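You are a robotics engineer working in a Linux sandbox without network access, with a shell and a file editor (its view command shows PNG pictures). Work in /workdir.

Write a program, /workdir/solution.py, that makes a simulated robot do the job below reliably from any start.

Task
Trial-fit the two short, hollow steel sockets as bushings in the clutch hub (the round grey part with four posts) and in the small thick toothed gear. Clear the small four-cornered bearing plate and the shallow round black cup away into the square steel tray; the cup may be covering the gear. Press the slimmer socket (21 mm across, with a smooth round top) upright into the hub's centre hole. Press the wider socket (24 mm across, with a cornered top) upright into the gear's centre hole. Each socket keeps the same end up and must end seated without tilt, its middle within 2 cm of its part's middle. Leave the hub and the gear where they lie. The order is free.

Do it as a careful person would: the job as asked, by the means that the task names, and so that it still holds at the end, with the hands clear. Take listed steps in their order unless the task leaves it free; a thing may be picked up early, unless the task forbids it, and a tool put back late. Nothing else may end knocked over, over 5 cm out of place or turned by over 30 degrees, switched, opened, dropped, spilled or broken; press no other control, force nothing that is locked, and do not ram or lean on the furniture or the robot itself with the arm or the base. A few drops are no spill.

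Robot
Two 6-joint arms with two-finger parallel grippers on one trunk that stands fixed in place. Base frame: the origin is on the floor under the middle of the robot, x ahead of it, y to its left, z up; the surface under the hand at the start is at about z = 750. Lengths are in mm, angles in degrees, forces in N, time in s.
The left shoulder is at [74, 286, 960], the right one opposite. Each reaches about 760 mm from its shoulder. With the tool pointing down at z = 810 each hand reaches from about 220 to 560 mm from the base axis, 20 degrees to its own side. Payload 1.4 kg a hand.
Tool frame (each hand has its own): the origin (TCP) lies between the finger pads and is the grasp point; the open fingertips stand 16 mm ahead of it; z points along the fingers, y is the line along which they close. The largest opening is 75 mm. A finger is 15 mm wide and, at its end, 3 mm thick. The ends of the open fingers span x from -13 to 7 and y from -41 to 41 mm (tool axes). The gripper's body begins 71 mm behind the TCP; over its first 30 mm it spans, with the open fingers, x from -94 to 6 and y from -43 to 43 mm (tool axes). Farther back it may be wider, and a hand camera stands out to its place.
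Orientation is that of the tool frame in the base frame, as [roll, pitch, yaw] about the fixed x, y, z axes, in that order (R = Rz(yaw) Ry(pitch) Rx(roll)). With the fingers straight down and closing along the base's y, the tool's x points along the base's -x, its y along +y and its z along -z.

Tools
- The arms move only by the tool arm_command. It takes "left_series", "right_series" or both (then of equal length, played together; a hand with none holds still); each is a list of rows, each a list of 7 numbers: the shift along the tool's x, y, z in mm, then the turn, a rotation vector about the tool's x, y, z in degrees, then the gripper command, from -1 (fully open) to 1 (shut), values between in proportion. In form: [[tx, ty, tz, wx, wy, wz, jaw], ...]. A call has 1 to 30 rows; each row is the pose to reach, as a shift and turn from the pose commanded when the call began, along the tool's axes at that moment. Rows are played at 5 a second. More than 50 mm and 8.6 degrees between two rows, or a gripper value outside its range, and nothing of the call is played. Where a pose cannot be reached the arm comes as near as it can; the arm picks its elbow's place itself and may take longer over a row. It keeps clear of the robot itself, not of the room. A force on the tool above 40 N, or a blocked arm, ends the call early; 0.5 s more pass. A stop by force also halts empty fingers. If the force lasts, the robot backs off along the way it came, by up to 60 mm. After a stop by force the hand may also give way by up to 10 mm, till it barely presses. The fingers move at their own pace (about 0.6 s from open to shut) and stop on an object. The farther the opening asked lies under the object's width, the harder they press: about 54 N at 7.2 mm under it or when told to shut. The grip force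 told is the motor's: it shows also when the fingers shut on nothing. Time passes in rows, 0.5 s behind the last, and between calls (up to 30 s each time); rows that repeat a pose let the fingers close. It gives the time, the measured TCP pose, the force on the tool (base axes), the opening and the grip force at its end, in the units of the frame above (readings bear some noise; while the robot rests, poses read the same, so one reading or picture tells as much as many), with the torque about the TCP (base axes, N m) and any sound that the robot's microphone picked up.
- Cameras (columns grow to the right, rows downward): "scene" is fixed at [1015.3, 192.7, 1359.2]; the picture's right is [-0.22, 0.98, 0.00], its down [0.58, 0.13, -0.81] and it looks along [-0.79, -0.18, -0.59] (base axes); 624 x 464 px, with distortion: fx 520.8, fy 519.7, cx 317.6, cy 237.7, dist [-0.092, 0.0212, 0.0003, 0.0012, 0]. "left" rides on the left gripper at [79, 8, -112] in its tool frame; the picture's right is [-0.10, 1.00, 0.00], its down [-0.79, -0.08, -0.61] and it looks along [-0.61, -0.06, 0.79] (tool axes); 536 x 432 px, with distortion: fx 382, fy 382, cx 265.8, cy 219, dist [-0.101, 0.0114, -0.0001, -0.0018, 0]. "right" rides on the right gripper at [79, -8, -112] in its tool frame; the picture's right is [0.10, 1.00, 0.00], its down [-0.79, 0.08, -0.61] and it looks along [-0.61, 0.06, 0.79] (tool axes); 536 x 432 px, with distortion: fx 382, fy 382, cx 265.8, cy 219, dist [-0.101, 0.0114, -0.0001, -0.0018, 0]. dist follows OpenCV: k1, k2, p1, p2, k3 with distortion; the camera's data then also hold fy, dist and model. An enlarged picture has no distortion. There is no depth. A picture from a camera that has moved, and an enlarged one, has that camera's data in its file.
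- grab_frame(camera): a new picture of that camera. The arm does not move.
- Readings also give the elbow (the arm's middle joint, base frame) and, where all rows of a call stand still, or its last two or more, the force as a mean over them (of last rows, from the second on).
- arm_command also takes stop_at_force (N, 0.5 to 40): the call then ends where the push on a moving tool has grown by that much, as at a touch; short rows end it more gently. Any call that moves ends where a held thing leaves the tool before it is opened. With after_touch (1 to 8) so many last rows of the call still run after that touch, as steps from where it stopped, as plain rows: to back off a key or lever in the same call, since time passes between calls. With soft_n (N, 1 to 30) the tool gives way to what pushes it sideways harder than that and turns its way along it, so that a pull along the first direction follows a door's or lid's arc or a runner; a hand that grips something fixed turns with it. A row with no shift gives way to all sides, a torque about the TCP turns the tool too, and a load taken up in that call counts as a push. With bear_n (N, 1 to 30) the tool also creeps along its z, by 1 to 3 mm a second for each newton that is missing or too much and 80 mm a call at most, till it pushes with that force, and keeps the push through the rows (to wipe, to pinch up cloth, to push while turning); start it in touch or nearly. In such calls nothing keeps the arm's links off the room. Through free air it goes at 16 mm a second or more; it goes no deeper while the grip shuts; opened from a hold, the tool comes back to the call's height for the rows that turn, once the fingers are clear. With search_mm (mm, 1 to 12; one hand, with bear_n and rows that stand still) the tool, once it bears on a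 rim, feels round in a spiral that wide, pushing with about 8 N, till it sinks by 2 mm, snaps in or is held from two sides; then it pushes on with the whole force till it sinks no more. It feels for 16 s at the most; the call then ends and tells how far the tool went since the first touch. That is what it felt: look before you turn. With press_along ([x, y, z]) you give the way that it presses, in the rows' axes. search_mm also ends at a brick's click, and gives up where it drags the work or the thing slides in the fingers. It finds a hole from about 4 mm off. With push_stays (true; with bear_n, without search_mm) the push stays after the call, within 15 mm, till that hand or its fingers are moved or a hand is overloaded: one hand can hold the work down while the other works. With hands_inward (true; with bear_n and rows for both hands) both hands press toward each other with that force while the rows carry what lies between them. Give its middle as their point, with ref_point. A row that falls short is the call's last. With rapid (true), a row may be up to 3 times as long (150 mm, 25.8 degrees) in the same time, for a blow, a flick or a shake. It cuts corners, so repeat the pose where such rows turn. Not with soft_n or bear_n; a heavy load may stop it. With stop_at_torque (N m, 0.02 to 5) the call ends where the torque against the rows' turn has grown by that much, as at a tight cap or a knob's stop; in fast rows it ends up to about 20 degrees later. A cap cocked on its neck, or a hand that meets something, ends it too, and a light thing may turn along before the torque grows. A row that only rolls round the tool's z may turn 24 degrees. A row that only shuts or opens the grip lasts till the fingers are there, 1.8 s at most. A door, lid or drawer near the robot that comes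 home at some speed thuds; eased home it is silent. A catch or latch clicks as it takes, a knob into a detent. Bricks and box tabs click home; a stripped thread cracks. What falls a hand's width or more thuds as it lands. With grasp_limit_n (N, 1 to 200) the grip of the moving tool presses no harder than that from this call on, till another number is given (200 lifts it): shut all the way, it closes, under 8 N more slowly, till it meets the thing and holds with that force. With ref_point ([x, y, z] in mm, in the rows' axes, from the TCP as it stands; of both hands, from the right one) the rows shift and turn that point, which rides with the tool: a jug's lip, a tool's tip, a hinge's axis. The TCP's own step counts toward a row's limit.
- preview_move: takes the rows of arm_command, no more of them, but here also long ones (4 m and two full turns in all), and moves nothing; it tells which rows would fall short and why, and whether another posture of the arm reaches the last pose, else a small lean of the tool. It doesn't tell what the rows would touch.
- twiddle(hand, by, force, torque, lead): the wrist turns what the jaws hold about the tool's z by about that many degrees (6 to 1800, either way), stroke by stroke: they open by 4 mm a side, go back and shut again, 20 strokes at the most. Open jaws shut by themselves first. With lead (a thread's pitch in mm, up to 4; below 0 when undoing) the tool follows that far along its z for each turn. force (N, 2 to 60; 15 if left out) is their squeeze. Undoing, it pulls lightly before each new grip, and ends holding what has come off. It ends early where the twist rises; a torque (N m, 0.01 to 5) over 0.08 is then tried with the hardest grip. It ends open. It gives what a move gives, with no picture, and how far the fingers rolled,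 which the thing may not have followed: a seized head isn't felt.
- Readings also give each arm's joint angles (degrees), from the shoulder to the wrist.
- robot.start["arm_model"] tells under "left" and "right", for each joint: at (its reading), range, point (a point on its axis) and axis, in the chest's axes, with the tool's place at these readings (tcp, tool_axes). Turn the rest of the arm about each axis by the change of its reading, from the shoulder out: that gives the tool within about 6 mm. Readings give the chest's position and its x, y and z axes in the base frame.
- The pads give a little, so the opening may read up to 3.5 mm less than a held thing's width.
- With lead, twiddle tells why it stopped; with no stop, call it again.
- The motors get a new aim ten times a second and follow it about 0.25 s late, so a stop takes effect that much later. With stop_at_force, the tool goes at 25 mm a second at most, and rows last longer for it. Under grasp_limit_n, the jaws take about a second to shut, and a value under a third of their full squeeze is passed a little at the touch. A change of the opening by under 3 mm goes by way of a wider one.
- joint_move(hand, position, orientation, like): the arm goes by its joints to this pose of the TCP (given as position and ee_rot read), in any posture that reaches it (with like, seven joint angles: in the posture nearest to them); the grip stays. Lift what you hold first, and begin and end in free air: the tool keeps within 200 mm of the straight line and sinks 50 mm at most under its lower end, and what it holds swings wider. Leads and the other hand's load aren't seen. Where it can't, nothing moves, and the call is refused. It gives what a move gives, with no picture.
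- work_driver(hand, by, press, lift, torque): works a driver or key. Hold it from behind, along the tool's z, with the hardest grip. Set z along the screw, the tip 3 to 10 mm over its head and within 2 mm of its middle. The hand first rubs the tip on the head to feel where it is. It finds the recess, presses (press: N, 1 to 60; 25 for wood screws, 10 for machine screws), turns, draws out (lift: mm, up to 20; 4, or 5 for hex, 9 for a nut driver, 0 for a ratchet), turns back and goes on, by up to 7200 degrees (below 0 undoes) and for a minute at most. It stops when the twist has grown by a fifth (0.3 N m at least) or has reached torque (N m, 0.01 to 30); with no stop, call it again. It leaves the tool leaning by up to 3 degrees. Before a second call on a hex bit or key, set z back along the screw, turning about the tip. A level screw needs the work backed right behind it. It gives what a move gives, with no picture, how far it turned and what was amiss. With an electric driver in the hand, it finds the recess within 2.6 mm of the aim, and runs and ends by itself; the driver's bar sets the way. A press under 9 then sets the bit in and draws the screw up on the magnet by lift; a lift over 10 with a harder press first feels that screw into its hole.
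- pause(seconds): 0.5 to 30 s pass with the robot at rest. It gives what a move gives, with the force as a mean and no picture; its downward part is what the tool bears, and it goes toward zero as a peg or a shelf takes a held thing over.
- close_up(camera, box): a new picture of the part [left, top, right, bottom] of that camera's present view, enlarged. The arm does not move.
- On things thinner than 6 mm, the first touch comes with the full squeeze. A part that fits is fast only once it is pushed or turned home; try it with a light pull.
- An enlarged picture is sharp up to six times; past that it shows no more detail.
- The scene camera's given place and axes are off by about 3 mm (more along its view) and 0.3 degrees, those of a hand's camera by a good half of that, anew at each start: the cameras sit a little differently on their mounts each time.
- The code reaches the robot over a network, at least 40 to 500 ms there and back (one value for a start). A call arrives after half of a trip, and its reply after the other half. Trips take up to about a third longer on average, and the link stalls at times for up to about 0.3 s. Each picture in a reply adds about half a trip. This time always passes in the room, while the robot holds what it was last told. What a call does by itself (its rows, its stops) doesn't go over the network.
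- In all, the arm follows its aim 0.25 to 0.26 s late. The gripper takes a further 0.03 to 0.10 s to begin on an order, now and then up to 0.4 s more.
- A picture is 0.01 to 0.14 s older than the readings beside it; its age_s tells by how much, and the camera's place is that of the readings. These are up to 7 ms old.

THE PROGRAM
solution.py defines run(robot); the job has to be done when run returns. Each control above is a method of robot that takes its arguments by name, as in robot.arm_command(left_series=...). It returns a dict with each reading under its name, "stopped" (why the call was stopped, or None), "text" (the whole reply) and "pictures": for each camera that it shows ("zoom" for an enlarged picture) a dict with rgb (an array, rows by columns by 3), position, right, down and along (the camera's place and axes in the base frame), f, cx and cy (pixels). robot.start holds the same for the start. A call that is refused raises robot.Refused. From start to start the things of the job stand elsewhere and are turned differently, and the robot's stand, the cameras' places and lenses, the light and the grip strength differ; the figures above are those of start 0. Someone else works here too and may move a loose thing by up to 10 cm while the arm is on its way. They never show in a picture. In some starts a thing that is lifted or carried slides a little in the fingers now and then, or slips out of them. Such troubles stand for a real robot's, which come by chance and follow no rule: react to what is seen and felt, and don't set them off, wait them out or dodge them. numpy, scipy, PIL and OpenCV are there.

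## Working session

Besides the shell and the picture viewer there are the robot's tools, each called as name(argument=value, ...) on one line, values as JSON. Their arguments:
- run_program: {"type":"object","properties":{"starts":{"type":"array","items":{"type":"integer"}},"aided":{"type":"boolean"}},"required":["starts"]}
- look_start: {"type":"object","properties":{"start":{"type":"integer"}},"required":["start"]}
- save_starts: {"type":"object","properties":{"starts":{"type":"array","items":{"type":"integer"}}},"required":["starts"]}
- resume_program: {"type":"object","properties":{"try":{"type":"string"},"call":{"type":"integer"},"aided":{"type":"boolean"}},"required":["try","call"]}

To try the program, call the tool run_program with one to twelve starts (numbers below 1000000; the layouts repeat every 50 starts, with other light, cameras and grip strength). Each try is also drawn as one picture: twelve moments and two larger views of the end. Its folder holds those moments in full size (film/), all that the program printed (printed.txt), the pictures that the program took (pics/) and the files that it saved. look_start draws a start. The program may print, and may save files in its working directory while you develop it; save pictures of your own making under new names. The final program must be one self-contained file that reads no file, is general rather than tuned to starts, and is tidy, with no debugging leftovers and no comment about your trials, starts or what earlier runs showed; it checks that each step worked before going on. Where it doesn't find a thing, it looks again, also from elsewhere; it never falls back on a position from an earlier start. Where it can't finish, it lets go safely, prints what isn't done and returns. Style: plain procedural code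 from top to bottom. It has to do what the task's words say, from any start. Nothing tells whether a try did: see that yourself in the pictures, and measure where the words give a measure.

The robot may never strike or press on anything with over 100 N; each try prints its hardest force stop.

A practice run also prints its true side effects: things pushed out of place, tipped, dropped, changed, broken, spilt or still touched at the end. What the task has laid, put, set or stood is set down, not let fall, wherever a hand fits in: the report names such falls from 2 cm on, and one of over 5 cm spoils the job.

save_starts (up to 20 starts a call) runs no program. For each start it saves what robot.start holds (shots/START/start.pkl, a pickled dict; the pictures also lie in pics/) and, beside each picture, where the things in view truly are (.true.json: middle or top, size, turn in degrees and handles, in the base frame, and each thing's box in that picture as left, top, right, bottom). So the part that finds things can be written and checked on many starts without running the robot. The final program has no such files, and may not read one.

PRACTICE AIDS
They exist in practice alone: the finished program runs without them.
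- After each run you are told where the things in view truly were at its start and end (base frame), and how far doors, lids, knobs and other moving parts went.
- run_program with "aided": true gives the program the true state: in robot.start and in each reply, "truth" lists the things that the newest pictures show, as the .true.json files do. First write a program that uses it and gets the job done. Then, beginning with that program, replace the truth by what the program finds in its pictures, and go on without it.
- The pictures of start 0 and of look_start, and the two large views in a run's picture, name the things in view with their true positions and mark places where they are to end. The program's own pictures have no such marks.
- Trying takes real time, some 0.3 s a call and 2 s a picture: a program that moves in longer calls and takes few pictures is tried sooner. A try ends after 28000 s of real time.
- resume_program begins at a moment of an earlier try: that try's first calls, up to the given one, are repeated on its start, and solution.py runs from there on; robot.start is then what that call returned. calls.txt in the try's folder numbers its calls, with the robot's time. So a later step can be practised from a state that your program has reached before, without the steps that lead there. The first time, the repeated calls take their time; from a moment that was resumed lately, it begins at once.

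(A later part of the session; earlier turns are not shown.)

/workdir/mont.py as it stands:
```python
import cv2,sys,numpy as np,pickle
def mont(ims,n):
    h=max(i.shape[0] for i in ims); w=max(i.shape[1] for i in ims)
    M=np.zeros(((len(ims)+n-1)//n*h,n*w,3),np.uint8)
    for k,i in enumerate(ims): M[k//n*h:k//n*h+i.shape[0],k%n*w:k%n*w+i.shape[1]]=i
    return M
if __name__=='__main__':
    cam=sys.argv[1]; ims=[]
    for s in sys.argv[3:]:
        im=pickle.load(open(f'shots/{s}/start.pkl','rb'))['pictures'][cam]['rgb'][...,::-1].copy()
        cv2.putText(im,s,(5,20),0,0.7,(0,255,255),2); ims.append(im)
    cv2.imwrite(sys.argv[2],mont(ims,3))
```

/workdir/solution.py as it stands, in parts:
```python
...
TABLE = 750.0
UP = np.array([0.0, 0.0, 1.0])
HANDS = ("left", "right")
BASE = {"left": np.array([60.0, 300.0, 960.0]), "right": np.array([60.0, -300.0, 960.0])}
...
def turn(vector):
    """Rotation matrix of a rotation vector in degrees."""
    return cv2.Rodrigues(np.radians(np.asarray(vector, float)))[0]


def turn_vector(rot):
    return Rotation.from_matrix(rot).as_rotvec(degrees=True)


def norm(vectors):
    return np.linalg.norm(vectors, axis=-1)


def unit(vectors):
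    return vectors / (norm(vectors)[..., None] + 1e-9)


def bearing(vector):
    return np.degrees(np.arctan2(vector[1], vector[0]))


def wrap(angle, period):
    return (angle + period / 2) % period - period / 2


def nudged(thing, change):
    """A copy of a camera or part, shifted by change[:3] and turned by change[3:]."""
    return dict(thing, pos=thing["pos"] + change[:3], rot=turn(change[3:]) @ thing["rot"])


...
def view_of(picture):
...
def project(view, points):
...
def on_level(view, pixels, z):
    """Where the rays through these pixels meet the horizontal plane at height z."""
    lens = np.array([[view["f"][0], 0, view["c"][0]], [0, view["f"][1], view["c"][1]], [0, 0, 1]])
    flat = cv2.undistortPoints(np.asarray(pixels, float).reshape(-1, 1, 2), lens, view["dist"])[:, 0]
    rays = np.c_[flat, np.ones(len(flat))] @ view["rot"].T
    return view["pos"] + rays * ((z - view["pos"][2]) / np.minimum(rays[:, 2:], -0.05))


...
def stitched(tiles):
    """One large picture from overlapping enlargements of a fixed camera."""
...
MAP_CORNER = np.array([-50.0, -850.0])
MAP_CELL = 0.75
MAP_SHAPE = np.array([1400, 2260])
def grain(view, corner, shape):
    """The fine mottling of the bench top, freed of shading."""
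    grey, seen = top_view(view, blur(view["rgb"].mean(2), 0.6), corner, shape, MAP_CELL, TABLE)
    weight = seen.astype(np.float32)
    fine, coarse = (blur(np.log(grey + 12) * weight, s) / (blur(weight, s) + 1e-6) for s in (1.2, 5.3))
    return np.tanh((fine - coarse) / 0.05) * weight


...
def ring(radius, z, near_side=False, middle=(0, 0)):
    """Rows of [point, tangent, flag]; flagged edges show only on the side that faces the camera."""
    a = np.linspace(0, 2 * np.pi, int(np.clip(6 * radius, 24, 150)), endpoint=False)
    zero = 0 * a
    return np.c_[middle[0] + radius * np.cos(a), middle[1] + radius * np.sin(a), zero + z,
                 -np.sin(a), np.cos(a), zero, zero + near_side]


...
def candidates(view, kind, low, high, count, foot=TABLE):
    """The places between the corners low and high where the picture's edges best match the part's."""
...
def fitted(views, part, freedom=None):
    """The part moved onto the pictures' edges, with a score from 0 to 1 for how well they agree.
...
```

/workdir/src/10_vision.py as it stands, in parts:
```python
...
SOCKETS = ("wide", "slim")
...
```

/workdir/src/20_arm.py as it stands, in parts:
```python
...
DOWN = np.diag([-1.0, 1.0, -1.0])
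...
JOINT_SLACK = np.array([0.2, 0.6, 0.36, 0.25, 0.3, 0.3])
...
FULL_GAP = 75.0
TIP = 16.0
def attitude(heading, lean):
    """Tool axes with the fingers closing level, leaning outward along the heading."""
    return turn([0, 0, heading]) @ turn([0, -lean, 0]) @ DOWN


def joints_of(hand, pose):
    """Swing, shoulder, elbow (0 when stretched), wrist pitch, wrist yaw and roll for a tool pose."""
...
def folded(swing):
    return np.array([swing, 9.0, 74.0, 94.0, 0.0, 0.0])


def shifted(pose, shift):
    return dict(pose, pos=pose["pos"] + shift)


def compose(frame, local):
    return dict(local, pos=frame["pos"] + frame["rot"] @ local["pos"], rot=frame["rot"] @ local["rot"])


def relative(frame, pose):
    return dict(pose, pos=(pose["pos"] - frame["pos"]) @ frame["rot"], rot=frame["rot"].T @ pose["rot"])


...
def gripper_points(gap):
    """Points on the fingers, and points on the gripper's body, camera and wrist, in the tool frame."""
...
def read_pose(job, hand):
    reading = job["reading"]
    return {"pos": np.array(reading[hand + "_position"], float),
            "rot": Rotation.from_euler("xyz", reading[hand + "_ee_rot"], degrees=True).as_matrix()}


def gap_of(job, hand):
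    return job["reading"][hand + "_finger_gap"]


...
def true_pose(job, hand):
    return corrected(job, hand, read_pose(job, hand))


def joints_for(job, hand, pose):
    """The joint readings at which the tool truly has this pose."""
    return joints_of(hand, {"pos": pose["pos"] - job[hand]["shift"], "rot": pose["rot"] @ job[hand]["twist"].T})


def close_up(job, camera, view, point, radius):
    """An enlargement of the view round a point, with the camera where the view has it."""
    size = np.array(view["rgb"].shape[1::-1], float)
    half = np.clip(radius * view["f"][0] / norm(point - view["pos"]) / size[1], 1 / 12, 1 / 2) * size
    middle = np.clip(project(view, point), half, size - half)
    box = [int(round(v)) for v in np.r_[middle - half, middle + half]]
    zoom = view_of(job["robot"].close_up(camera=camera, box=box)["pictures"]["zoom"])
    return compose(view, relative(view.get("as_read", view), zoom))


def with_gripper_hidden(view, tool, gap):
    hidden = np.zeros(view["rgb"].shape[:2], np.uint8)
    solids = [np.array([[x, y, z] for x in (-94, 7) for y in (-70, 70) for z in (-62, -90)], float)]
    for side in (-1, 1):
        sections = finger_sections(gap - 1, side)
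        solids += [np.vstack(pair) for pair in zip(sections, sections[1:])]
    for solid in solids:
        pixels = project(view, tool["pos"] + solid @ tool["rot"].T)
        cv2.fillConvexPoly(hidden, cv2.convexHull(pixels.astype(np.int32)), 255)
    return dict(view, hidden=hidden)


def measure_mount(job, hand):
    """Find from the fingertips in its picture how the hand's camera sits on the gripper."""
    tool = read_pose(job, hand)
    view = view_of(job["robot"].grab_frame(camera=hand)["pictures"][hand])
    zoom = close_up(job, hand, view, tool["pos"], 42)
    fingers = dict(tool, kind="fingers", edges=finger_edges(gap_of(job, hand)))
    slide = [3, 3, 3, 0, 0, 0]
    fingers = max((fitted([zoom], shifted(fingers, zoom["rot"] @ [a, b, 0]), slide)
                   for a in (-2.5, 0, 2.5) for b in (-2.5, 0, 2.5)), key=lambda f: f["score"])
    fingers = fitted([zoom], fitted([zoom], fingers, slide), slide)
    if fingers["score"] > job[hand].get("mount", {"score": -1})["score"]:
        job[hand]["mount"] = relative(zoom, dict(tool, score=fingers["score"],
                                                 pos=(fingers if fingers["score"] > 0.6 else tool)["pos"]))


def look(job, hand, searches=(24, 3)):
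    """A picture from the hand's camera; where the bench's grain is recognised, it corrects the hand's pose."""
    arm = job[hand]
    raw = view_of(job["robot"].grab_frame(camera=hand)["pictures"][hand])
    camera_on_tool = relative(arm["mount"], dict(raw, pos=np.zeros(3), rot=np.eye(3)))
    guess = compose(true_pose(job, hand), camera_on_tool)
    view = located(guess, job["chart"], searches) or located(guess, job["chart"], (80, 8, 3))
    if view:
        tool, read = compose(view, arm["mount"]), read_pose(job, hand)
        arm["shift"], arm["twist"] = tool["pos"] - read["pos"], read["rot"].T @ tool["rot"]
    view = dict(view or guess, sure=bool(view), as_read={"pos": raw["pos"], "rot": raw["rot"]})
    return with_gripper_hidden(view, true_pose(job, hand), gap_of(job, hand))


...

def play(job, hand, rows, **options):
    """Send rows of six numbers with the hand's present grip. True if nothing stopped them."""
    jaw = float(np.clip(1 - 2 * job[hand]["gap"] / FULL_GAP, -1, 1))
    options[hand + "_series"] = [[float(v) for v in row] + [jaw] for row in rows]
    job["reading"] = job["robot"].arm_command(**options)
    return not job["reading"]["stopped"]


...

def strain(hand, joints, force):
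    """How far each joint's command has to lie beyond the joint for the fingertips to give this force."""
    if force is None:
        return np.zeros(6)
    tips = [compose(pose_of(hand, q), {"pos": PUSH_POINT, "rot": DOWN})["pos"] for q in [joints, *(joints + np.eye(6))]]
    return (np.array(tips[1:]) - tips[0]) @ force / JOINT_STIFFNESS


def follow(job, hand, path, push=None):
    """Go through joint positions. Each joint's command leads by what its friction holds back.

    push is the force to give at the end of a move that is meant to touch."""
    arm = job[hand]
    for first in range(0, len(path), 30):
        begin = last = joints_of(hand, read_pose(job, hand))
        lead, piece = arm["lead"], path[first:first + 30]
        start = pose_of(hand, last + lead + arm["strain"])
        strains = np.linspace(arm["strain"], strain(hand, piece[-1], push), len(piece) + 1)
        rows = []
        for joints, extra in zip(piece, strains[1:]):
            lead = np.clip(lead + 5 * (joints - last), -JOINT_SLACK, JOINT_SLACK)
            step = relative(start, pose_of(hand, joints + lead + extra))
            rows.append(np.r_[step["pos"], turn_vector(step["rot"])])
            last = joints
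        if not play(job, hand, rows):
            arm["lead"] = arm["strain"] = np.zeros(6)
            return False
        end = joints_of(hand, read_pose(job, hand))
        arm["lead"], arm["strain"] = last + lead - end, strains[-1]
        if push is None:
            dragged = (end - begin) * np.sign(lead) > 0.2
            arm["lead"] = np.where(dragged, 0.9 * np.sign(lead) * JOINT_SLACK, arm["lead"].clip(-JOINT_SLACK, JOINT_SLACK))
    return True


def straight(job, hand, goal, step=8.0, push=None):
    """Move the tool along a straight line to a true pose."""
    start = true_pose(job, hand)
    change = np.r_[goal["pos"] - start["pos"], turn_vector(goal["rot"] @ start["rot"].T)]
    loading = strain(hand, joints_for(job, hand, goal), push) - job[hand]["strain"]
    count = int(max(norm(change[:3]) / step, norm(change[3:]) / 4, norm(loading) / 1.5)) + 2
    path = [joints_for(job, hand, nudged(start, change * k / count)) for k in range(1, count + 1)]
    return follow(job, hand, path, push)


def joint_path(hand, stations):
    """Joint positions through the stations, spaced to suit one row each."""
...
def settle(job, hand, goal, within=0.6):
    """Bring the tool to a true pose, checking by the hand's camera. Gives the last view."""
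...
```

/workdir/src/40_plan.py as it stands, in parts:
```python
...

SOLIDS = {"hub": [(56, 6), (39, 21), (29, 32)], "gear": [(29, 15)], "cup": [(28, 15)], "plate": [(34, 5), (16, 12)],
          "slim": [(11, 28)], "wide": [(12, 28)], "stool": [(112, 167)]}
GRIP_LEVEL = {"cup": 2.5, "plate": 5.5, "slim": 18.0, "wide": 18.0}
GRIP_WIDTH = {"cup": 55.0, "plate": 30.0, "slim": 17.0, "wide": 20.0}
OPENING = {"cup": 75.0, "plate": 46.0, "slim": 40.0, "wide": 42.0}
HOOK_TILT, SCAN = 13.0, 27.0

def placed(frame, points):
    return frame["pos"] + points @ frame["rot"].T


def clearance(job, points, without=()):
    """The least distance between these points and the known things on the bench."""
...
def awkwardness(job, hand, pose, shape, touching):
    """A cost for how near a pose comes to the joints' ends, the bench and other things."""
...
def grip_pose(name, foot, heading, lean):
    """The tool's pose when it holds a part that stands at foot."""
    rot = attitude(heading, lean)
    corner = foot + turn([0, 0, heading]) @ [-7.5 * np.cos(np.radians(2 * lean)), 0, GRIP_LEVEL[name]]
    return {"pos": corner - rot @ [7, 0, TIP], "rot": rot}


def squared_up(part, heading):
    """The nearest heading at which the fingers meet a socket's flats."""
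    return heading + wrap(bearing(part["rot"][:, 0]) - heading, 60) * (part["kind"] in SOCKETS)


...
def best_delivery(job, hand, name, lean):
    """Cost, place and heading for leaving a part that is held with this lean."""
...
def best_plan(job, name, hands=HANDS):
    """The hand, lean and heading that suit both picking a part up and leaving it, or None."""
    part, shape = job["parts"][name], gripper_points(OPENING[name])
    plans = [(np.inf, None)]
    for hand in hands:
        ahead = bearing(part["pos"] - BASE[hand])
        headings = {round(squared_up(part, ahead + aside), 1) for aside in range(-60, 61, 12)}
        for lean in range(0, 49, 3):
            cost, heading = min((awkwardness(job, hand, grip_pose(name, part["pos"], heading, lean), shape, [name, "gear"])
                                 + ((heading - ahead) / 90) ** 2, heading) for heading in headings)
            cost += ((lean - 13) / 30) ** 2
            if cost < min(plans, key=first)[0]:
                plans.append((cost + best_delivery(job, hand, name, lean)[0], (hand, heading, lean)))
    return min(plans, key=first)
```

```bash
cd /workdir && python - <<'EOF'
s=open('src/20_arm.py').read()
a=s.index('def play(job'); b=s.index('def strain(')
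s=s[:a]+'''def play(job, hand, rows):
    """Send rows of six numbers with the hand's present grip."""
    jaw = float(np.clip(1 - 2 * job[hand]["gap"] / FULL_GAP, -1, 1))
    job["reading"] = job["robot"].arm_command(**{hand + "_series": [[float(v) for v in row] + [jaw] for row in rows]})
    if job["reading"]["stopped"]:
        job[hand]["lead"] = job[hand]["strain"] = np.zeros(6)
        raise RuntimeError(f"the {hand} arm was stopped: {job['reading']['stopped']}")


def set_gap(job, hand, gap):
    job[hand]["gap"] = gap
    play(job, hand, np.zeros((3, 6)))


'''+s[b:]
s=s.replace('''        if not play(job, hand, rows):
            arm["lead"] = arm["strain"] = np.zeros(6)
            return False
''','''        play(job, hand, rows)
''').replace('''arm["lead"].clip(-JOINT_SLACK, JOINT_SLACK))
    return True
''','''arm["lead"].clip(-JOINT_SLACK, JOINT_SLACK))
''').replace("    return follow(job, hand, path, push)","    follow(job, hand, path, push)")
s=s.replace("for first in range(0, len(path), 30):","for done in range(0, len(path), 30):").replace("path[first:first + 30]","path[done:done + 30]")
a=s.index('def close_up(job'); b=s.index('def with_gripper_hidden')
s=s[:a]+'''def enlarged(job, view, box):
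    """A new picture of this part of the view, with the camera where the view has it."""
    reply = job["robot"].close_up(camera=view["camera"], box=[int(round(v)) for v in box])
    return compose(view, relative(view["as_read"], view_of(reply["pictures"]["zoom"])))


def close_up(job, view, point, radius):
    size = np.array(view["rgb"].shape[1::-1], float)
    half = np.clip(radius * view["f"][0] / norm(point - view["pos"]) / size[1], 1 / 12, 1 / 2) * size
    middle = np.clip(project(view, point), half, size - half)
    return enlarged(job, view, np.r_[middle - half, middle + half])


def grab(job, camera):
    view = view_of(job["robot"].grab_frame(camera=camera)["pictures"][camera])
    return dict(view, camera=camera, as_read={"pos": view["pos"], "rot": view["rot"]})


'''+s[b:]
s=s.replace('''    view = view_of(job["robot"].grab_frame(camera=hand)["pictures"][hand])
    zoom = close_up(job, hand, view, tool["pos"], 42)''','''    zoom = close_up(job, grab(job, hand), tool["pos"], 42)''')
s=s.replace('''    raw = view_of(job["robot"].grab_frame(camera=hand)["pictures"][hand])
    camera_on_tool = relative(arm["mount"], dict(raw, pos=np.zeros(3), rot=np.eye(3)))''','''    camera_on_tool = relative(arm["mount"], dict(grab(job, hand), pos=np.zeros(3), rot=np.eye(3)))''')
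s=s.replace('''    view = dict(view or guess, sure=bool(view), as_read={"pos": raw["pos"], "rot": raw["rot"]})
    return with_gripper_hidden(view, true_pose''','''    return with_gripper_hidden(dict(view or guess, sure=bool(view)), true_pose''')
open('src/20_arm.py','w').write(s)
EOF
cat >> src/20_arm.py <<'EOF'


def swing_to(job, hand, swing):
    """Fold the arm, high above everything, and swing it round."""
    joints = joints_of(hand, read_pose(job, hand))
    if abs(joints - folded(swing)).max() > 4:
        follow(job, hand, joint_path(hand, [joints, folded(joints[0]), folded(swing)]))


def reach_out(job, hand, pose):
    follow(job, hand, joint_path(hand, [joints_of(hand, read_pose(job, hand)), joints_for(job, hand, pose)]))


def park(job, hand):
    """Lift the empty hand straight up, then swing it out of the way."""
    for _ in range(5):
        pose = true_pose(job, hand)
        if pose["pos"][2] < TABLE + 75:
            straight(job, hand, shifted(pose, (TABLE + 90 - pose["pos"][2]) * UP))
    job[hand]["gap"] = FULL_GAP
    swing_to(job, hand, 75 * np.sign(BASE[hand][1]))
EOF
cat > src/30_survey.py <<'EOF'


# ---------------------------------------------------------------- finding the parts

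HOST = {"wide": "gear", "slim": "hub"}
MOUTH = {"wide": 14.9, "slim": 18.3}
SEAT_DEPTH = 14.2
TRAY_FLOOR = 4.0
SOLIDS = {"hub": [(56, 6), (39, 21), (29, 32)], "gear": [(29, 15)], "cup": [(28, 15)], "plate": [(34, 5), (16, 12)],
          "slim": [(11, 28)], "wide": [(12, 28)], "stool": [(112, 167)]}
WORK_LOW, WORK_HIGH = np.array([120, -620]), np.array([820, 560])


def score(part):
    return part["score"]


def best_fit(view, guesses):
    fits = [dict(fitted([view], guess), sight=guess["pos"] - view["pos"]) for guess in guesses]
    return max(fits, key=score, default={"score": 0})


def at_level(part, z):
    """The part moved along the line of sight on which it was found, till its foot is at height z."""
    return shifted(part, part["sight"] * (z - part["pos"][2]) / part["sight"][2])


def in_tray(job, name):
    parts = job["parts"]
    return name in parts and "tray" in parts and abs(relative(parts["tray"], parts[name])["pos"][:2]).max() < 70


def mosaic(job, view, across):
    size = np.array(view["rgb"].shape[1::-1])
    tile = size / (across - 0.5)
    corners = np.linspace(0, size - tile, across)
    return stitched([enlarged(job, view, [x, y, x + tile[0], y + tile[1]]) for x in corners[:, 0] for y in corners[:, 1]])


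def search(job, view, large, expected):
    """Add to the known parts those that this view shows."""
    parts = job["parts"]
    for name in ["tray", "hub", "gear", "cup", "plate"] + ["stool"] * (view["camera"] == "scene"):
        if name not in parts:
            foot = TABLE + MOUTH["wide"] * (name == "cup" and "gear" not in parts)
            part = {"score": 0}
            if name in expected:
                place = expected[name]["pos"]
                part = best_fit(large, candidates(large, name, place - 15, place + 15, 1, place[2]))
            if score(part) < 0.8:
                part = max(part, best_fit(large, candidates(large, name, WORK_LOW, WORK_HIGH, 3, foot)), key=score)
            log('  search', name, part.get('pos'), round(score(part), 2))
            if score(part) > 0.68:
                parts[name] = part
                if name in ("cup", "plate") and in_tray(job, name):
                    parts[name] = at_level(part, TABLE + TRAY_FLOOR)
    search_sockets(job, view, large, expected)


def chart_of(view, parts):
    """The bench's grain as the scene camera sees it, without the things that stand on it."""
    chart = grain(view, MAP_CORNER, MAP_SHAPE)
    for name, part in parts.items():
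        if name == "tray":
            points = np.array([[x, y, z] for x in (-85, 85) for y in (-85, 85) for z in (0, 40)])
        else:
            points = np.vstack([ring(radius, z)[:, :3] for radius, top in SOLIDS[name] for z in (0, top)])
        cells = (on_level(view, project(view, placed(part, points)), TABLE)[:, :2] - MAP_CORNER) / MAP_CELL
        cv2.fillConvexPoly(chart, cv2.convexHull(cells[:, ::-1].astype(np.int32)), 0)
    return chart


def missing(job):
    hidden = ["gear"] * ("cup" in job["parts"] and not in_tray(job, "cup"))
    return [name for name in ("tray", "hub", "gear", "cup", "plate", *SOCKETS) if name not in [*job["parts"], *hidden]]


def survey(job):
    """Find all parts anew: with the scene camera, and what that does not show, with the hands' cameras."""
    expected, job["parts"] = job["parts"], {}
    job["scene"] = grab(job, "scene")
    large = mosaic(job, job["scene"], 4)
    search(job, job["scene"], large, expected)
    job["chart"] = chart_of(large, job["parts"])
    for hand, swing in (("left", -25), ("right", 25), ("left", 10), ("right", -15), ("left", -50), ("right", 50)):
        if missing(job):
            swing_to(job, hand, swing)
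            view = look(job, hand)
            search(job, view, mosaic(job, view, 3), expected)
            park(job, hand)


def sighted(job, hand, view, name, levels=()):
    """Find a part again from close by, at its known height or one of the other levels."""
    part = job["parts"][name]
    radius, top = SOLIDS[name][0][0], SOLIDS[name][-1][1]
    zoom = close_up(job, view, part["pos"] + top / 2 * UP, min(radius + 16, 48))
    zoom = with_gripper_hidden(zoom, true_pose(job, hand), gap_of(job, hand))
    guesses = [part] + [at_level(part, z) for z in levels]
    for place in [guess["pos"] for guess in guesses]:
        guesses += candidates(zoom, name, place - 8, place + 8, 3, place[2])
    found = best_fit(zoom, guesses)
    log('  sighted', name, found['pos'], found['pos'] - part['pos'], round(score(found), 2), 'yaw', round(bearing(found['rot'][:, 0]), 1))
    if score(found) < 0.5:
        raise RuntimeError(f"the {name} is not where it was")
    job["parts"][name] = found
    return found
EOF
python - <<'EOF'
s=open('/workdir/src/40_plan.py').read()
a=s.index('SOLIDS = {'); b=s.index('GRIP_LEVEL')
s=s[:a]+s[b:]
s=s.replace('''def placed(frame, points):
    return frame["pos"] + points @ frame["rot"].T


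''','')
s=s.replace("    return min(plans, key=first)\n","    log('  plan', name, min(plans, key=first))\n    return min(plans, key=first)[1]\n")
open('/workdir/src/40_plan.py','w').write(s)
s=open('/workdir/src/20_arm.py').read()
s=s.replace('''def compose(frame, local):''','''def placed(frame, points):
    return frame["pos"] + points @ frame["rot"].T


def compose(frame, local):''')
open('/workdir/src/20_arm.py','w').write(s)
EOF
cat > src/50_handle.py <<'EOF'


# ---------------------------------------------------------------- picking up, carrying and setting down

def hover(job, hand, pose):
    """Bring an empty hand over a pose from high above, and find out where it truly is."""
    swing_to(job, hand, joints_for(job, hand, pose)[0])
    look(job, hand)
    reach_out(job, hand, shifted(pose, 70 * UP))
    return look(job, hand)


def approach(job, name):
    """Bring a hand's open fingers just above a part. Gives the hand, heading and lean, or None if none reaches."""
    hands = list(HANDS)
    while plan := best_plan(job, name, hands):
        hand = plan[0]
        hover(job, hand, grip_pose(name, job["parts"][name]["pos"], *plan[1:]))
        if plan := best_plan(job, name, [hand]):
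            job[hand]["gap"] = OPENING[name]
            view = settle(job, hand, shifted(grip_pose(name, job["parts"][name]["pos"], *plan[1:]), 30 * UP), 2.5)
            sighted(job, hand, view, name, [TABLE, TABLE + MOUTH["wide"]] if name == "cup" else [])
            return plan
        hands.remove(hand)
        park(job, hand)
    return None


def pick_up(job, name, hand, heading, lean):
    part = job["parts"][name]
    view = settle(job, hand, grip_pose(name, part["pos"], squared_up(part, heading), lean), 1.0)
    if norm(sighted(job, hand, view, name)["pos"] - part["pos"]) > 4:
        raise RuntimeError(f"the {name} has moved")
    set_gap(job, hand, 0)
    if abs(gap_of(job, hand) - GRIP_WIDTH[name]) > 3.5:
        set_gap(job, hand, OPENING[name])
        raise RuntimeError(f"the fingers have missed the {name}")
    look(job, hand, (8,))
    job[hand]["origin"] = true_pose(job, hand)
    held = relative(job[hand]["origin"], job["parts"].pop(name))
    job[hand]["held"] = dict(held, pos=held["pos"] * [1, 0, 1])


def holding_pose(job, hand, foot, heading, lean):
    """The tool's pose at which the held part stands upright at foot."""
    held, rot = job[hand]["held"], attitude(heading, lean)
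    rot = turn(np.degrees(np.cross(rot @ held["rot"][:, 2], UP))) @ rot
    return {"pos": foot - rot @ held["pos"], "rot": rot}


def carry(job, hand, goal):
    """Take the held part to above the goal, no higher than the things on the way call for. Gives the last view."""
    held, start = job[hand]["held"], true_pose(job, hand)
    start, goal = (shifted(pose, (TABLE - compose(pose, held)["pos"][2]) * UP) for pose in (start, goal))
    change = np.r_[goal["pos"] - start["pos"], turn_vector(goal["rot"] @ start["rot"].T)]
    points = np.vstack([*gripper_points(gap_of(job, hand)), placed(held, ring(SOLIDS[held["kind"]][0][0] + 4, 0)[::4, :3])])
    swept = np.vstack([placed(nudged(start, change * share), points) for share in np.linspace(0, 1, 30)])
    height = next((h for h in range(19, 250, 3) if clearance(job, swept + h * UP) > 8), 250)
    settle(job, hand, shifted(start, height * UP), 3)
    legs = int(norm(change[:3]) / 110) + 1
    for leg in range(1, legs + 1):
        straight(job, hand, shifted(nudged(start, change * leg / legs), height * UP), 12)
        view = look(job, hand)
    return view


def release(job, hand, widening):
    """Stop pushing, open the fingers and note where the part has been left."""
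    straight(job, hand, true_pose(job, hand), push=np.zeros(3))
    part = compose(true_pose(job, hand), job[hand].pop("held"))
    job["parts"][part["kind"]] = part
    set_gap(job, hand, gap_of(job, hand) + widening)


def set_down(job, hand, pose):
    settle(job, hand, shifted(pose, 7 * UP), 2)
    straight(job, hand, shifted(pose, -UP), 2, push=-3 * UP)
    release(job, hand, 11)


def check_tray(job, view):
    place = job["parts"]["tray"]["pos"]
    views = [view, close_up(job, job["scene"], place, 230)]
    found = [tray for view in views for tray in candidates(view, "tray", place - 120, place + 120, 1)]
    log('  check_tray', [(t['pos'] - place, round(t['match'], 2)) for t in found])
    if not any(norm(tray["pos"] - place) < 9 for tray in found):
        raise RuntimeError("the tray is not where it was")


def drag_pose(hand, foot, lean, roll):
    """The tool's pose with the edge of its shut fingers on the plate's boss; on its side the hand reaches farthest."""
    heading = bearing(foot - BASE[hand])
    rot = attitude(heading, lean) @ turn([0, 0, roll])
    return {"pos": foot + turn([0, 0, heading]) @ [-6, 0, 12] - rot @ [0, -3 * np.sign(roll), TIP], "rot": rot}


def draw_plate_nearer(job):
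    """Slide a plate that lies too far out for a grip towards the arm that serves the tray."""
    foot, shape = job["parts"]["plate"]["pos"], gripper_points(0)
    home = min(BASE.values(), key=lambda base: norm(base - job["parts"]["tray"]["pos"]))
    room = min(clearance(job, foot[None] - 50 * UP, ["plate"]) - 0.5, 40)
    shifts = [turn([0, 0, angle]) @ [length, 0, 0] for angle in range(0, 360, 10) for length in (30, 50, 70)]
    shift = min((s for s in shifts if clearance(job, np.linspace(foot, foot + s, 12) - 50 * UP, ["plate"]) > room),
                key=lambda s: norm(foot + s - home), default=np.zeros(3))
    cost, hand, lean, roll = min(
        (max(awkwardness(job, hand, drag_pose(hand, place, lean, roll), shape, ["plate"]) for place in (foot, foot + shift))
         + (lean / 60) ** 2, hand, lean, roll) for hand in HANDS for lean in range(15, 58, 3) for roll in (-90, 90))
    log('  drag', cost, hand, lean, roll, shift)
    if cost == np.inf:
        raise RuntimeError("the plate is out of reach")
    hover(job, hand, drag_pose(hand, foot, lean, roll))
    job[hand]["gap"] = 0
    view = settle(job, hand, shifted(drag_pose(hand, foot, lean, roll), 15 * UP), 2)
    foot = sighted(job, hand, view, "plate")["pos"]
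    settle(job, hand, shifted(drag_pose(hand, foot, lean, roll), 3 * UP), 1.5)
    for share in np.linspace(0, 1, 5):
        straight(job, hand, drag_pose(hand, foot + share * shift, lean, roll), 3, push=-5 * UP + 3 * unit(share * shift))
        look(job, hand)
    straight(job, hand, shifted(true_pose(job, hand), 5 * UP), push=np.zeros(3))
    job["parts"]["plate"] = shifted(job["parts"]["plate"], shift)


def clear_away(job, name):
    plan = approach(job, name)
    if not plan and name == "plate":
        return draw_plate_nearer(job)
    if not plan:
        raise RuntimeError(f"no hand reaches both the {name} and the tray")
    hand, _, lean = plan
    pick_up(job, name, *plan)
    _, spot, heading = best_delivery(job, hand, name, lean)
    if spot is None:
        raise RuntimeError("the tray is out of reach")
    pose = holding_pose(job, hand, spot, heading, lean)
    check_tray(job, carry(job, hand, pose))
    set_down(job, hand, pose)
EOF
cat > src/60_press.py <<'EOF'


# ---------------------------------------------------------------- pressing a socket in

ENTRY_FORCE = {"wide": 5.0, "slim": 19.0}
SEAT_FORCE = {"wide": 18.0, "slim": 30.0}


def mouth_of(job, name):
    return job["parts"][HOST[name]]["pos"] + MOUTH[name] * UP


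def tilted_pose(job, hand, heading, lean, tilt, ahead, height):
    """The tool's pose with the held socket tilted, its foot ahead of and above the middle of its hole."""
    frame = turn([0, 0, heading + 15])
    foot = mouth_of(job, job[hand]["held"]["kind"]) + frame @ [ahead, 0, height]
    rot = turn(frame @ [0, -tilt, 0]) @ holding_pose(job, hand, foot, heading, lean)["rot"]
    return {"pos": foot - rot @ job[hand]["held"]["pos"], "rot": rot}


def bear_on(job, hand, heading, lean, tilt, depth, pull, press):
    """Press the socket down and pull its low edge against the hole's wall. Gives its foot's miss and depth."""
    straight(job, hand, tilted_pose(job, hand, heading, lean, tilt, 0, -depth), 1.5,
             push=turn([0, 0, heading + 15]) @ [-pull, 0, -press])
    look(job, hand, (8,))
    socket = compose(true_pose(job, hand), job[hand]["held"])
    off = socket["pos"] - mouth_of(job, socket["kind"])
    log('  BEAR hd %.0f tilt %.0f F %.1f %.0f' % (heading, tilt, pull, press), off @ turn([0, 0, heading + 15]), 'tilt %.1f' % np.degrees(np.arccos(socket['rot'][2, 2])), 'Fz', job['reading'][hand + '_ft_force'][2], rel(socket['kind']))
    return norm(off[:2]), -off[2]


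def enter_hole(job, hand, name, heading, lean, way):
    """Hook the tilted socket's low edge into the hole and twist till its corners drop in. True if they did."""
    start = heading - way * SCAN
    view = settle(job, hand, tilted_pose(job, hand, start, lean, HOOK_TILT, 3, 7), 1.0)
    sighted(job, hand, view, HOST[name])
    straight(job, hand, tilted_pose(job, hand, start, lean, HOOK_TILT, 3, 0), 2, push=np.zeros(3))
    for twist in (3, 0, 3):
        miss, depth = bear_on(job, hand, start + way * twist, lean, HOOK_TILT, 0, 1.3, 2.5)
    for twist in np.arange(0, 2 * SCAN + 1, 3):
        if miss > 3.5 or depth > 2.5:
            break
        force = ENTRY_FORCE[name]
        miss, depth = bear_on(job, hand, start + way * twist, lean, 8, 0, 0.2 * force, force)
    return miss < 3.5 and depth > 2.5


def push_home(job, hand, name, lean):
    """Stand the entered socket upright and press it down, rocking it about its axis, till it sinks no more."""
    heading = bearing(true_pose(job, hand)["rot"][:, 1]) - 90
    _, depth = bear_on(job, hand, heading, lean, 3, 3, 0.1 * ENTRY_FORCE[name], ENTRY_FORCE[name])
    depths = [depth]
    for twist in (0, -2, 2, 0, -3, 3, 0, -3, 3, 0):
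        depths.append(bear_on(job, hand, heading + twist, lean, 0, depths[-1], 0, SEAT_FORCE[name])[1])
        if depths[-1] > SEAT_DEPTH - 1 and depths[-1] - depths[-2] < 0.3:
            break
    return depths[-1]


def press_in(job, name):
    plan = approach(job, name)
    if not plan:
        raise RuntimeError(f"no hand reaches both the {name} socket and the {HOST[name]}")
    hand, _, lean = plan
    pick_up(job, name, *plan)
    _, spot, heading = best_delivery(job, hand, name, lean)
    if spot is None:
        raise RuntimeError(f"the {HOST[name]} is out of reach")
    sighted(job, hand, carry(job, hand, holding_pose(job, hand, spot, heading, lean)), HOST[name])
    for way in (1, -1, 1, -1):
        if enter_hole(job, hand, name, heading, lean, way) and push_home(job, hand, name, lean) > 8:
            return release(job, hand, 7)
        straight(job, hand, true_pose(job, hand), push=np.zeros(3))
        straight(job, hand, shifted(true_pose(job, hand), 10 * UP), 2)
    raise RuntimeError(f"the {name} socket did not go in")
EOF
cat > src/70_run.py <<'EOF'


# ---------------------------------------------------------------- the job

ORDER = ("cup", "plate", "wide", "slim")


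def is_done(job, name):
    parts = job["parts"]
    if name in SOCKETS:
        return (name in parts and HOST[name] in parts
                and norm(parts[name]["pos"] - mouth_of(job, name) + SEAT_DEPTH * UP) < 3)
    return in_tray(job, name)


def let_go(job, hand):
    """Put back what the hand still holds, and take the hand out of the way."""
    for _ in range(3):
        try:
            if "held" in job[hand] and gap_of(job, hand) > 5:
                straight(job, hand, true_pose(job, hand), push=np.zeros(3))
                carry(job, hand, job[hand]["origin"])
                set_down(job, hand, job[hand]["origin"])
            job[hand].pop("held", None)
            park(job, hand)
            return
        except (RuntimeError, job["robot"].Refused) as trouble:
            print("While letting go:", trouble)


def run(robot):
    job = {"robot": robot, "reading": robot.start, "parts": {}}
    for hand in HANDS:
        job[hand] = {"shift": np.zeros(3), "twist": np.eye(3), "lead": np.zeros(6), "strain": np.zeros(6), "gap": FULL_GAP}
        measure_mount(job, hand)
        let_go(job, hand)
    tries = dict.fromkeys(ORDER, 0)
    while True:
        survey(job)
        undone = [name for name in ORDER if not is_done(job, name)]
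        ready = [name for name in undone if tries[name] < MOST_TRIES and {name, HOST.get(name, "tray")} <= set(job["parts"])]
        if not ready:
            break
        name = ready[0]
        tries[name] += 1
        log('STEP', name)
        try:
            (press_in if name in SOCKETS else clear_away)(job, name)
        except (RuntimeError, robot.Refused) as trouble:
            log('TROUBLE', trouble)
            print("Starting over:", trouble)
        for hand in HANDS:
            let_go(job, hand)
    print("Not done: " + ", ".join(undone) if undone else "All done.")
EOF
cat > dev/hook.py <<'EOF'

# ======== development hooks
import pickle,time,sys
np.set_printoptions(precision=1,suppress=True,linewidth=200)
LOG=open('log.txt','w')
def log(*a): print(*a,file=LOG,flush=True)
NAMES={'clutch lifter plate':'plate','steel soaking tray':'tray','socket21':'slim','socket24':'wide','clutch hub':'hub','oil spinner cup':'cup','primary drive gear':'gear','low round stool':'stool'}
TR={}; CF=open('calls.pkl','wb')
def rel(n):
    if n not in TR or HOST[n] not in TR: return ''
    return 'true %s yaw %d tilt %d'%(np.subtract(TR[n]['centre'],TR[HOST[n]]['centre']),wrap(TR[n]['yaw']-TR[HOST[n]]['yaw'],45),TR[n]['tilt'])
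def note_truth(r):
    for t in r.get('truth') or []:
        n=t['name']
        if n=='socket': n+=str(int(t['size'][0]))
        if n in NAMES:
            n=NAMES[n]; k=lambda t:(t['centre'],t['yaw'],t['tilt'])
            if n not in TR or k(TR[n])!=k(t): log('      TRUE',n,*k(t),t['foot_top_z'])
            TR[n]=t
class Spy:
    def __init__(s,robot): s.r=robot; s.start=robot.start; s.Refused=robot.Refused; s.n=0; s.pic=0; note_truth(s.start)
    def __getattr__(s,name):
        def f(**kw):
            r=getattr(s.r,name)(**kw); s.n+=1
            if r.get('pictures'): s.pic+=1
            if name=='arm_command':
                h='left' if 'left_series' in kw else 'right'; o={k:v for k,v in kw.items() if 'series' not in k}
                ex={k:v for k,v in r.items() if not k.startswith(('left_','right_','chest')) and 'joints allow' not in k and k not in('text','truth','pictures','clock') and v is not None}
                log('    #%d t%.0f'%(s.n,r['clock']),h[0],len(kw[h+'_series']),r[h+'_position'],'F',r[h+'_ft_force'],'gap',r[h+'_finger_gap'],r[h+'_gripper_force'],o or '','EXTRA' if ex else '',ex or '')
            if name=='arm_command': pickle.dump((s.n,kw,{k:v for k,v in r.items() if k not in('text','truth','pictures')}),CF); CF.flush()
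            note_truth(r); r.pop('truth',None)
            return r
        return f
VF=open('views.pkl','wb')
def keep(job,v,tag):
    pickle.dump(dict({k:v[k] for k in('pos','rot','f','c','dist')},pic=job['robot'].pic,tag=tag,truth=dict(TR),sure=v.get('sure'),
        gaps={h:gap_of(job,h) for h in HANDS},held={h:job[h].get('held') for h in HANDS if h in job},
        tools={h:true_pose(job,h) for h in HANDS if h in job},parts={k:dict(p) for k,p in job['parts'].items() if p}),VF); VF.flush()
_look=look
def look(job,hand,*a):
    v=_look(job,hand,*a); p=true_pose(job,hand); keep(job,v,'look '+hand)
    log('    look pic',job['robot'].pic,hand[0],v.get('agreeing'),'tool',p['pos'],Rotation.from_matrix(p['rot']@DOWN).as_euler('ZYX',degrees=True),'shift',job[hand]['shift'],turn_vector(job[hand]['twist']))
    return v
_enlarged=enlarged
def enlarged(job,view,box):
    f=sys._getframe(1); names=[]
    while f and len(names)<4: names.append(f.f_code.co_name); f=f.f_back
    v=_enlarged(job,view,box); keep(job,v,'zoom '+view['camera']+' '+' '.join(names))
    if 'mosaic' not in names: log('    zoom pic',job['robot'].pic,view['camera'])
    return v
_run=run
def run(robot):
    t=time.time(); robot=Spy(robot)
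    try: _run(robot)
    finally: print('real %.0f s, cpu %.0f, calls %d, pics %d'%(time.time()-t,time.process_time(),robot.n,robot.pic))
EOF
cat > dev/aided.py <<'EOF'
MOST_TRIES=3
def search_sockets(job,view,large,expected):
    P=job['parts']; N=[n for n in('hub','tray','gear','cup','plate') if n in P and n in TR]
    A=np.array([TR[n]['centre'][:2] for n in N]); B=np.array([P[n]['pos'][:2] for n in N])
    M=cv2.estimateAffinePartial2D(A,B,method=cv2.RANSAC,ransacReprojThreshold=4)[0]
    for n in SOCKETS:
        if n in TR and n not in P and TR[n]['tilt']<10:
            p=np.r_[M@np.r_[TR[n]['centre'][:2],1],TR[n]['foot_top_z'][0]]
            P[n]=dict(kind=n,pos=p,rot=turn([0,0,TR[n]['yaw']]),sight=p-view['pos'],score=1); close_up(job,view,p+14*UP,25)
EOF
cat > build.sh <<'EOF'
#!/bin/bash
cd /workdir; cat src/*.py dev/hook.py "$@" > solution.py; python -m py_compile solution.py && python -m pyflakes solution.py 2>/dev/null | head
EOF
chmod +x build.sh; ./build.sh dev/aided.py; python --version; echo "def log(*a): pass" >> dev/util.py
```

```text
Python 3.13.15
```

run_program(starts=[2,8], aided=true)

```text
start 2: the program ran to its end; ended at 1039 s after 854 calls; force stops 0; side effects: clutch hub was pushed out of place; clutch hub is still touched; picture: runs/021_start2/film.png
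truly, at the start (base frame, mm): clutch lifter plate middle [533.0, 164.0, 756.0], turned -109.0 degrees; steel soaking tray middle [355.0, 326.0, 770.0], turned 89.0 degrees; socket middle [266.0, 194.0, 764.0], turned 87.0 degrees; clutch hub middle [342.0, 61.0, 766.0], turned 88.0 degrees; oil spinner cup middle [360.0, -60.0, 772.0], turned -90.0 degrees; socket middle [283.0, -181.0, 764.0], turned 68.0 degrees; primary drive gear middle [360.0, -60.0, 757.0], turned -90.0 degrees; low round stool middle [566.0, 403.0, 833.0], turned -90.0 degrees; small nut middle [604.0, 243.0, 752.0], turned -80.0 degrees; used clutch spring middle [588.0, -57.0, 762.0], turned -123.0 degrees; wire brush middle [265.0, -420.0, 770.0], turned 88.0 degrees; used clutch spring middle [598.0, -41.0, 762.0], turned -123.0 degrees; used clutch spring middle [608.0, -25.0, 762.0], turned -123.0 degrees; socket extension bar middle [644.0, 102.0, 763.0], turned -90.0 degrees; used clutch spring middle [640.0, -27.0, 770.0], turned -90.0 degrees; blue plastic scraper middle [374.0, -394.0, 761.0], turned 85.0 degrees
truly, at the end (base frame, mm): clutch lifter plate middle [385.0, 298.0, 760.0], turned -100.0 degrees; steel soaking tray middle [354.0, 337.0, 770.0], turned 84.0 degrees; socket middle [134.0, 577.0, 983.0], turned -163.0 degrees; clutch hub middle [134.0, 577.0, 980.0], turned -163.0 degrees; oil spinner cup middle [319.0, 340.0, 761.0], turned -35.0 degrees; socket middle [275.0, -173.0, 764.0], turned 68.0 degrees; primary drive gear middle [324.0, -33.0, 757.0], turned -88.0 degrees; oily grey rag middle [290.0, -700.0, 758.0], its own corners [[351.0, -623.0, 751.0], [385.0, -712.0, 751.0], [261.0, -806.0, 751.0], [201.0, -689.0, 749.0]], 72% lying open; wire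 brush middle [265.0, -420.0, 770.0], turned 88.0 degrees; blue plastic scraper middle [374.0, -394.0, 761.0], turned 85.0 degrees; long cover bolt middle [285.0, -890.0, 758.0], turned 166.0 degrees; long cover bolt middle [271.0, -890.0, 758.0], turned -7.0 degrees; long cover bolt middle [306.0, -890.0, 758.0], turned 166.0 degrees; long cover bolt middle [292.0, -890.0, 758.0], turned -14.0 degrees; long cover bolt middle [326.0, -890.0, 758.0], turned 166.0 degrees; steel bolt dish middle [320.0, -890.0, 766.0], turned -90.0 degrees
Starting over: the wide socket did not go in
Starting over: the wide socket did not go in
Starting over: the wide socket did not go in
Starting over: the hub is not where it was
Not done: wide, slim
real 1970 s, cpu 105, calls 854, pics 496

start 8: the program ran to its end; ended at 692 s after 572 calls; force stops 0; side effects: none; picture: runs/021_start8/film.png
truly, at the start (base frame, mm): clutch lifter plate middle [700.0, 19.0, 756.0], turned -90.0 degrees; steel soaking tray middle [475.0, 272.0, 770.0], turned 38.0 degrees; socket middle [501.0, 78.0, 764.0], turned 119.0 degrees; clutch hub middle [590.0, 39.0, 766.0], turned 2.0 degrees; oil spinner cup middle [510.0, -110.0, 772.0], turned -90.0 degrees; socket middle [464.0, -242.0, 764.0], turned -10.0 degrees; primary drive gear middle [510.0, -110.0, 757.0], turned -90.0 degrees; wire brush middle [415.0, -470.0, 770.0], turned 88.0 degrees
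truly, at the end (base frame, mm): clutch lifter plate middle [689.0, 35.0, 756.0], turned -84.0 degrees; steel soaking tray middle [475.0, 272.0, 770.0], turned 38.0 degrees; socket middle [491.0, 84.0, 764.0], turned 120.0 degrees; clutch hub middle [616.0, 102.0, 766.0], turned 5.0 degrees; oil spinner cup middle [501.0, 295.0, 761.0], turned -33.0 degrees; socket middle [464.0, -242.0, 764.0], turned -10.0 degrees; primary drive gear middle [510.0, -110.0, 757.0], turned -90.0 degrees; wire brush middle [415.0, -470.0, 770.0], turned 88.0 degrees; oily grey rag middle [440.0, -750.0, 758.0], its own corners [[501.0, -673.0, 751.0], [535.0, -762.0, 751.0], [411.0, -856.0, 751.0], [351.0, -739.0, 749.0]], 72% lying open
Starting over: no hand reaches both the wide socket and the gear
Starting over: no hand reaches both the wide socket and the gear
Starting over: no hand reaches both the wide socket and the gear
Starting over: the left arm was stopped: stopped in row 13 (left hand): the arm was blocked; the commanded pose is now the measured one
Starting over: the hub is not where it was
Starting over: the hub is not where it was
Not done: plate, wide, slim
real 1151 s, cpu 92, calls 572, pics 377
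```

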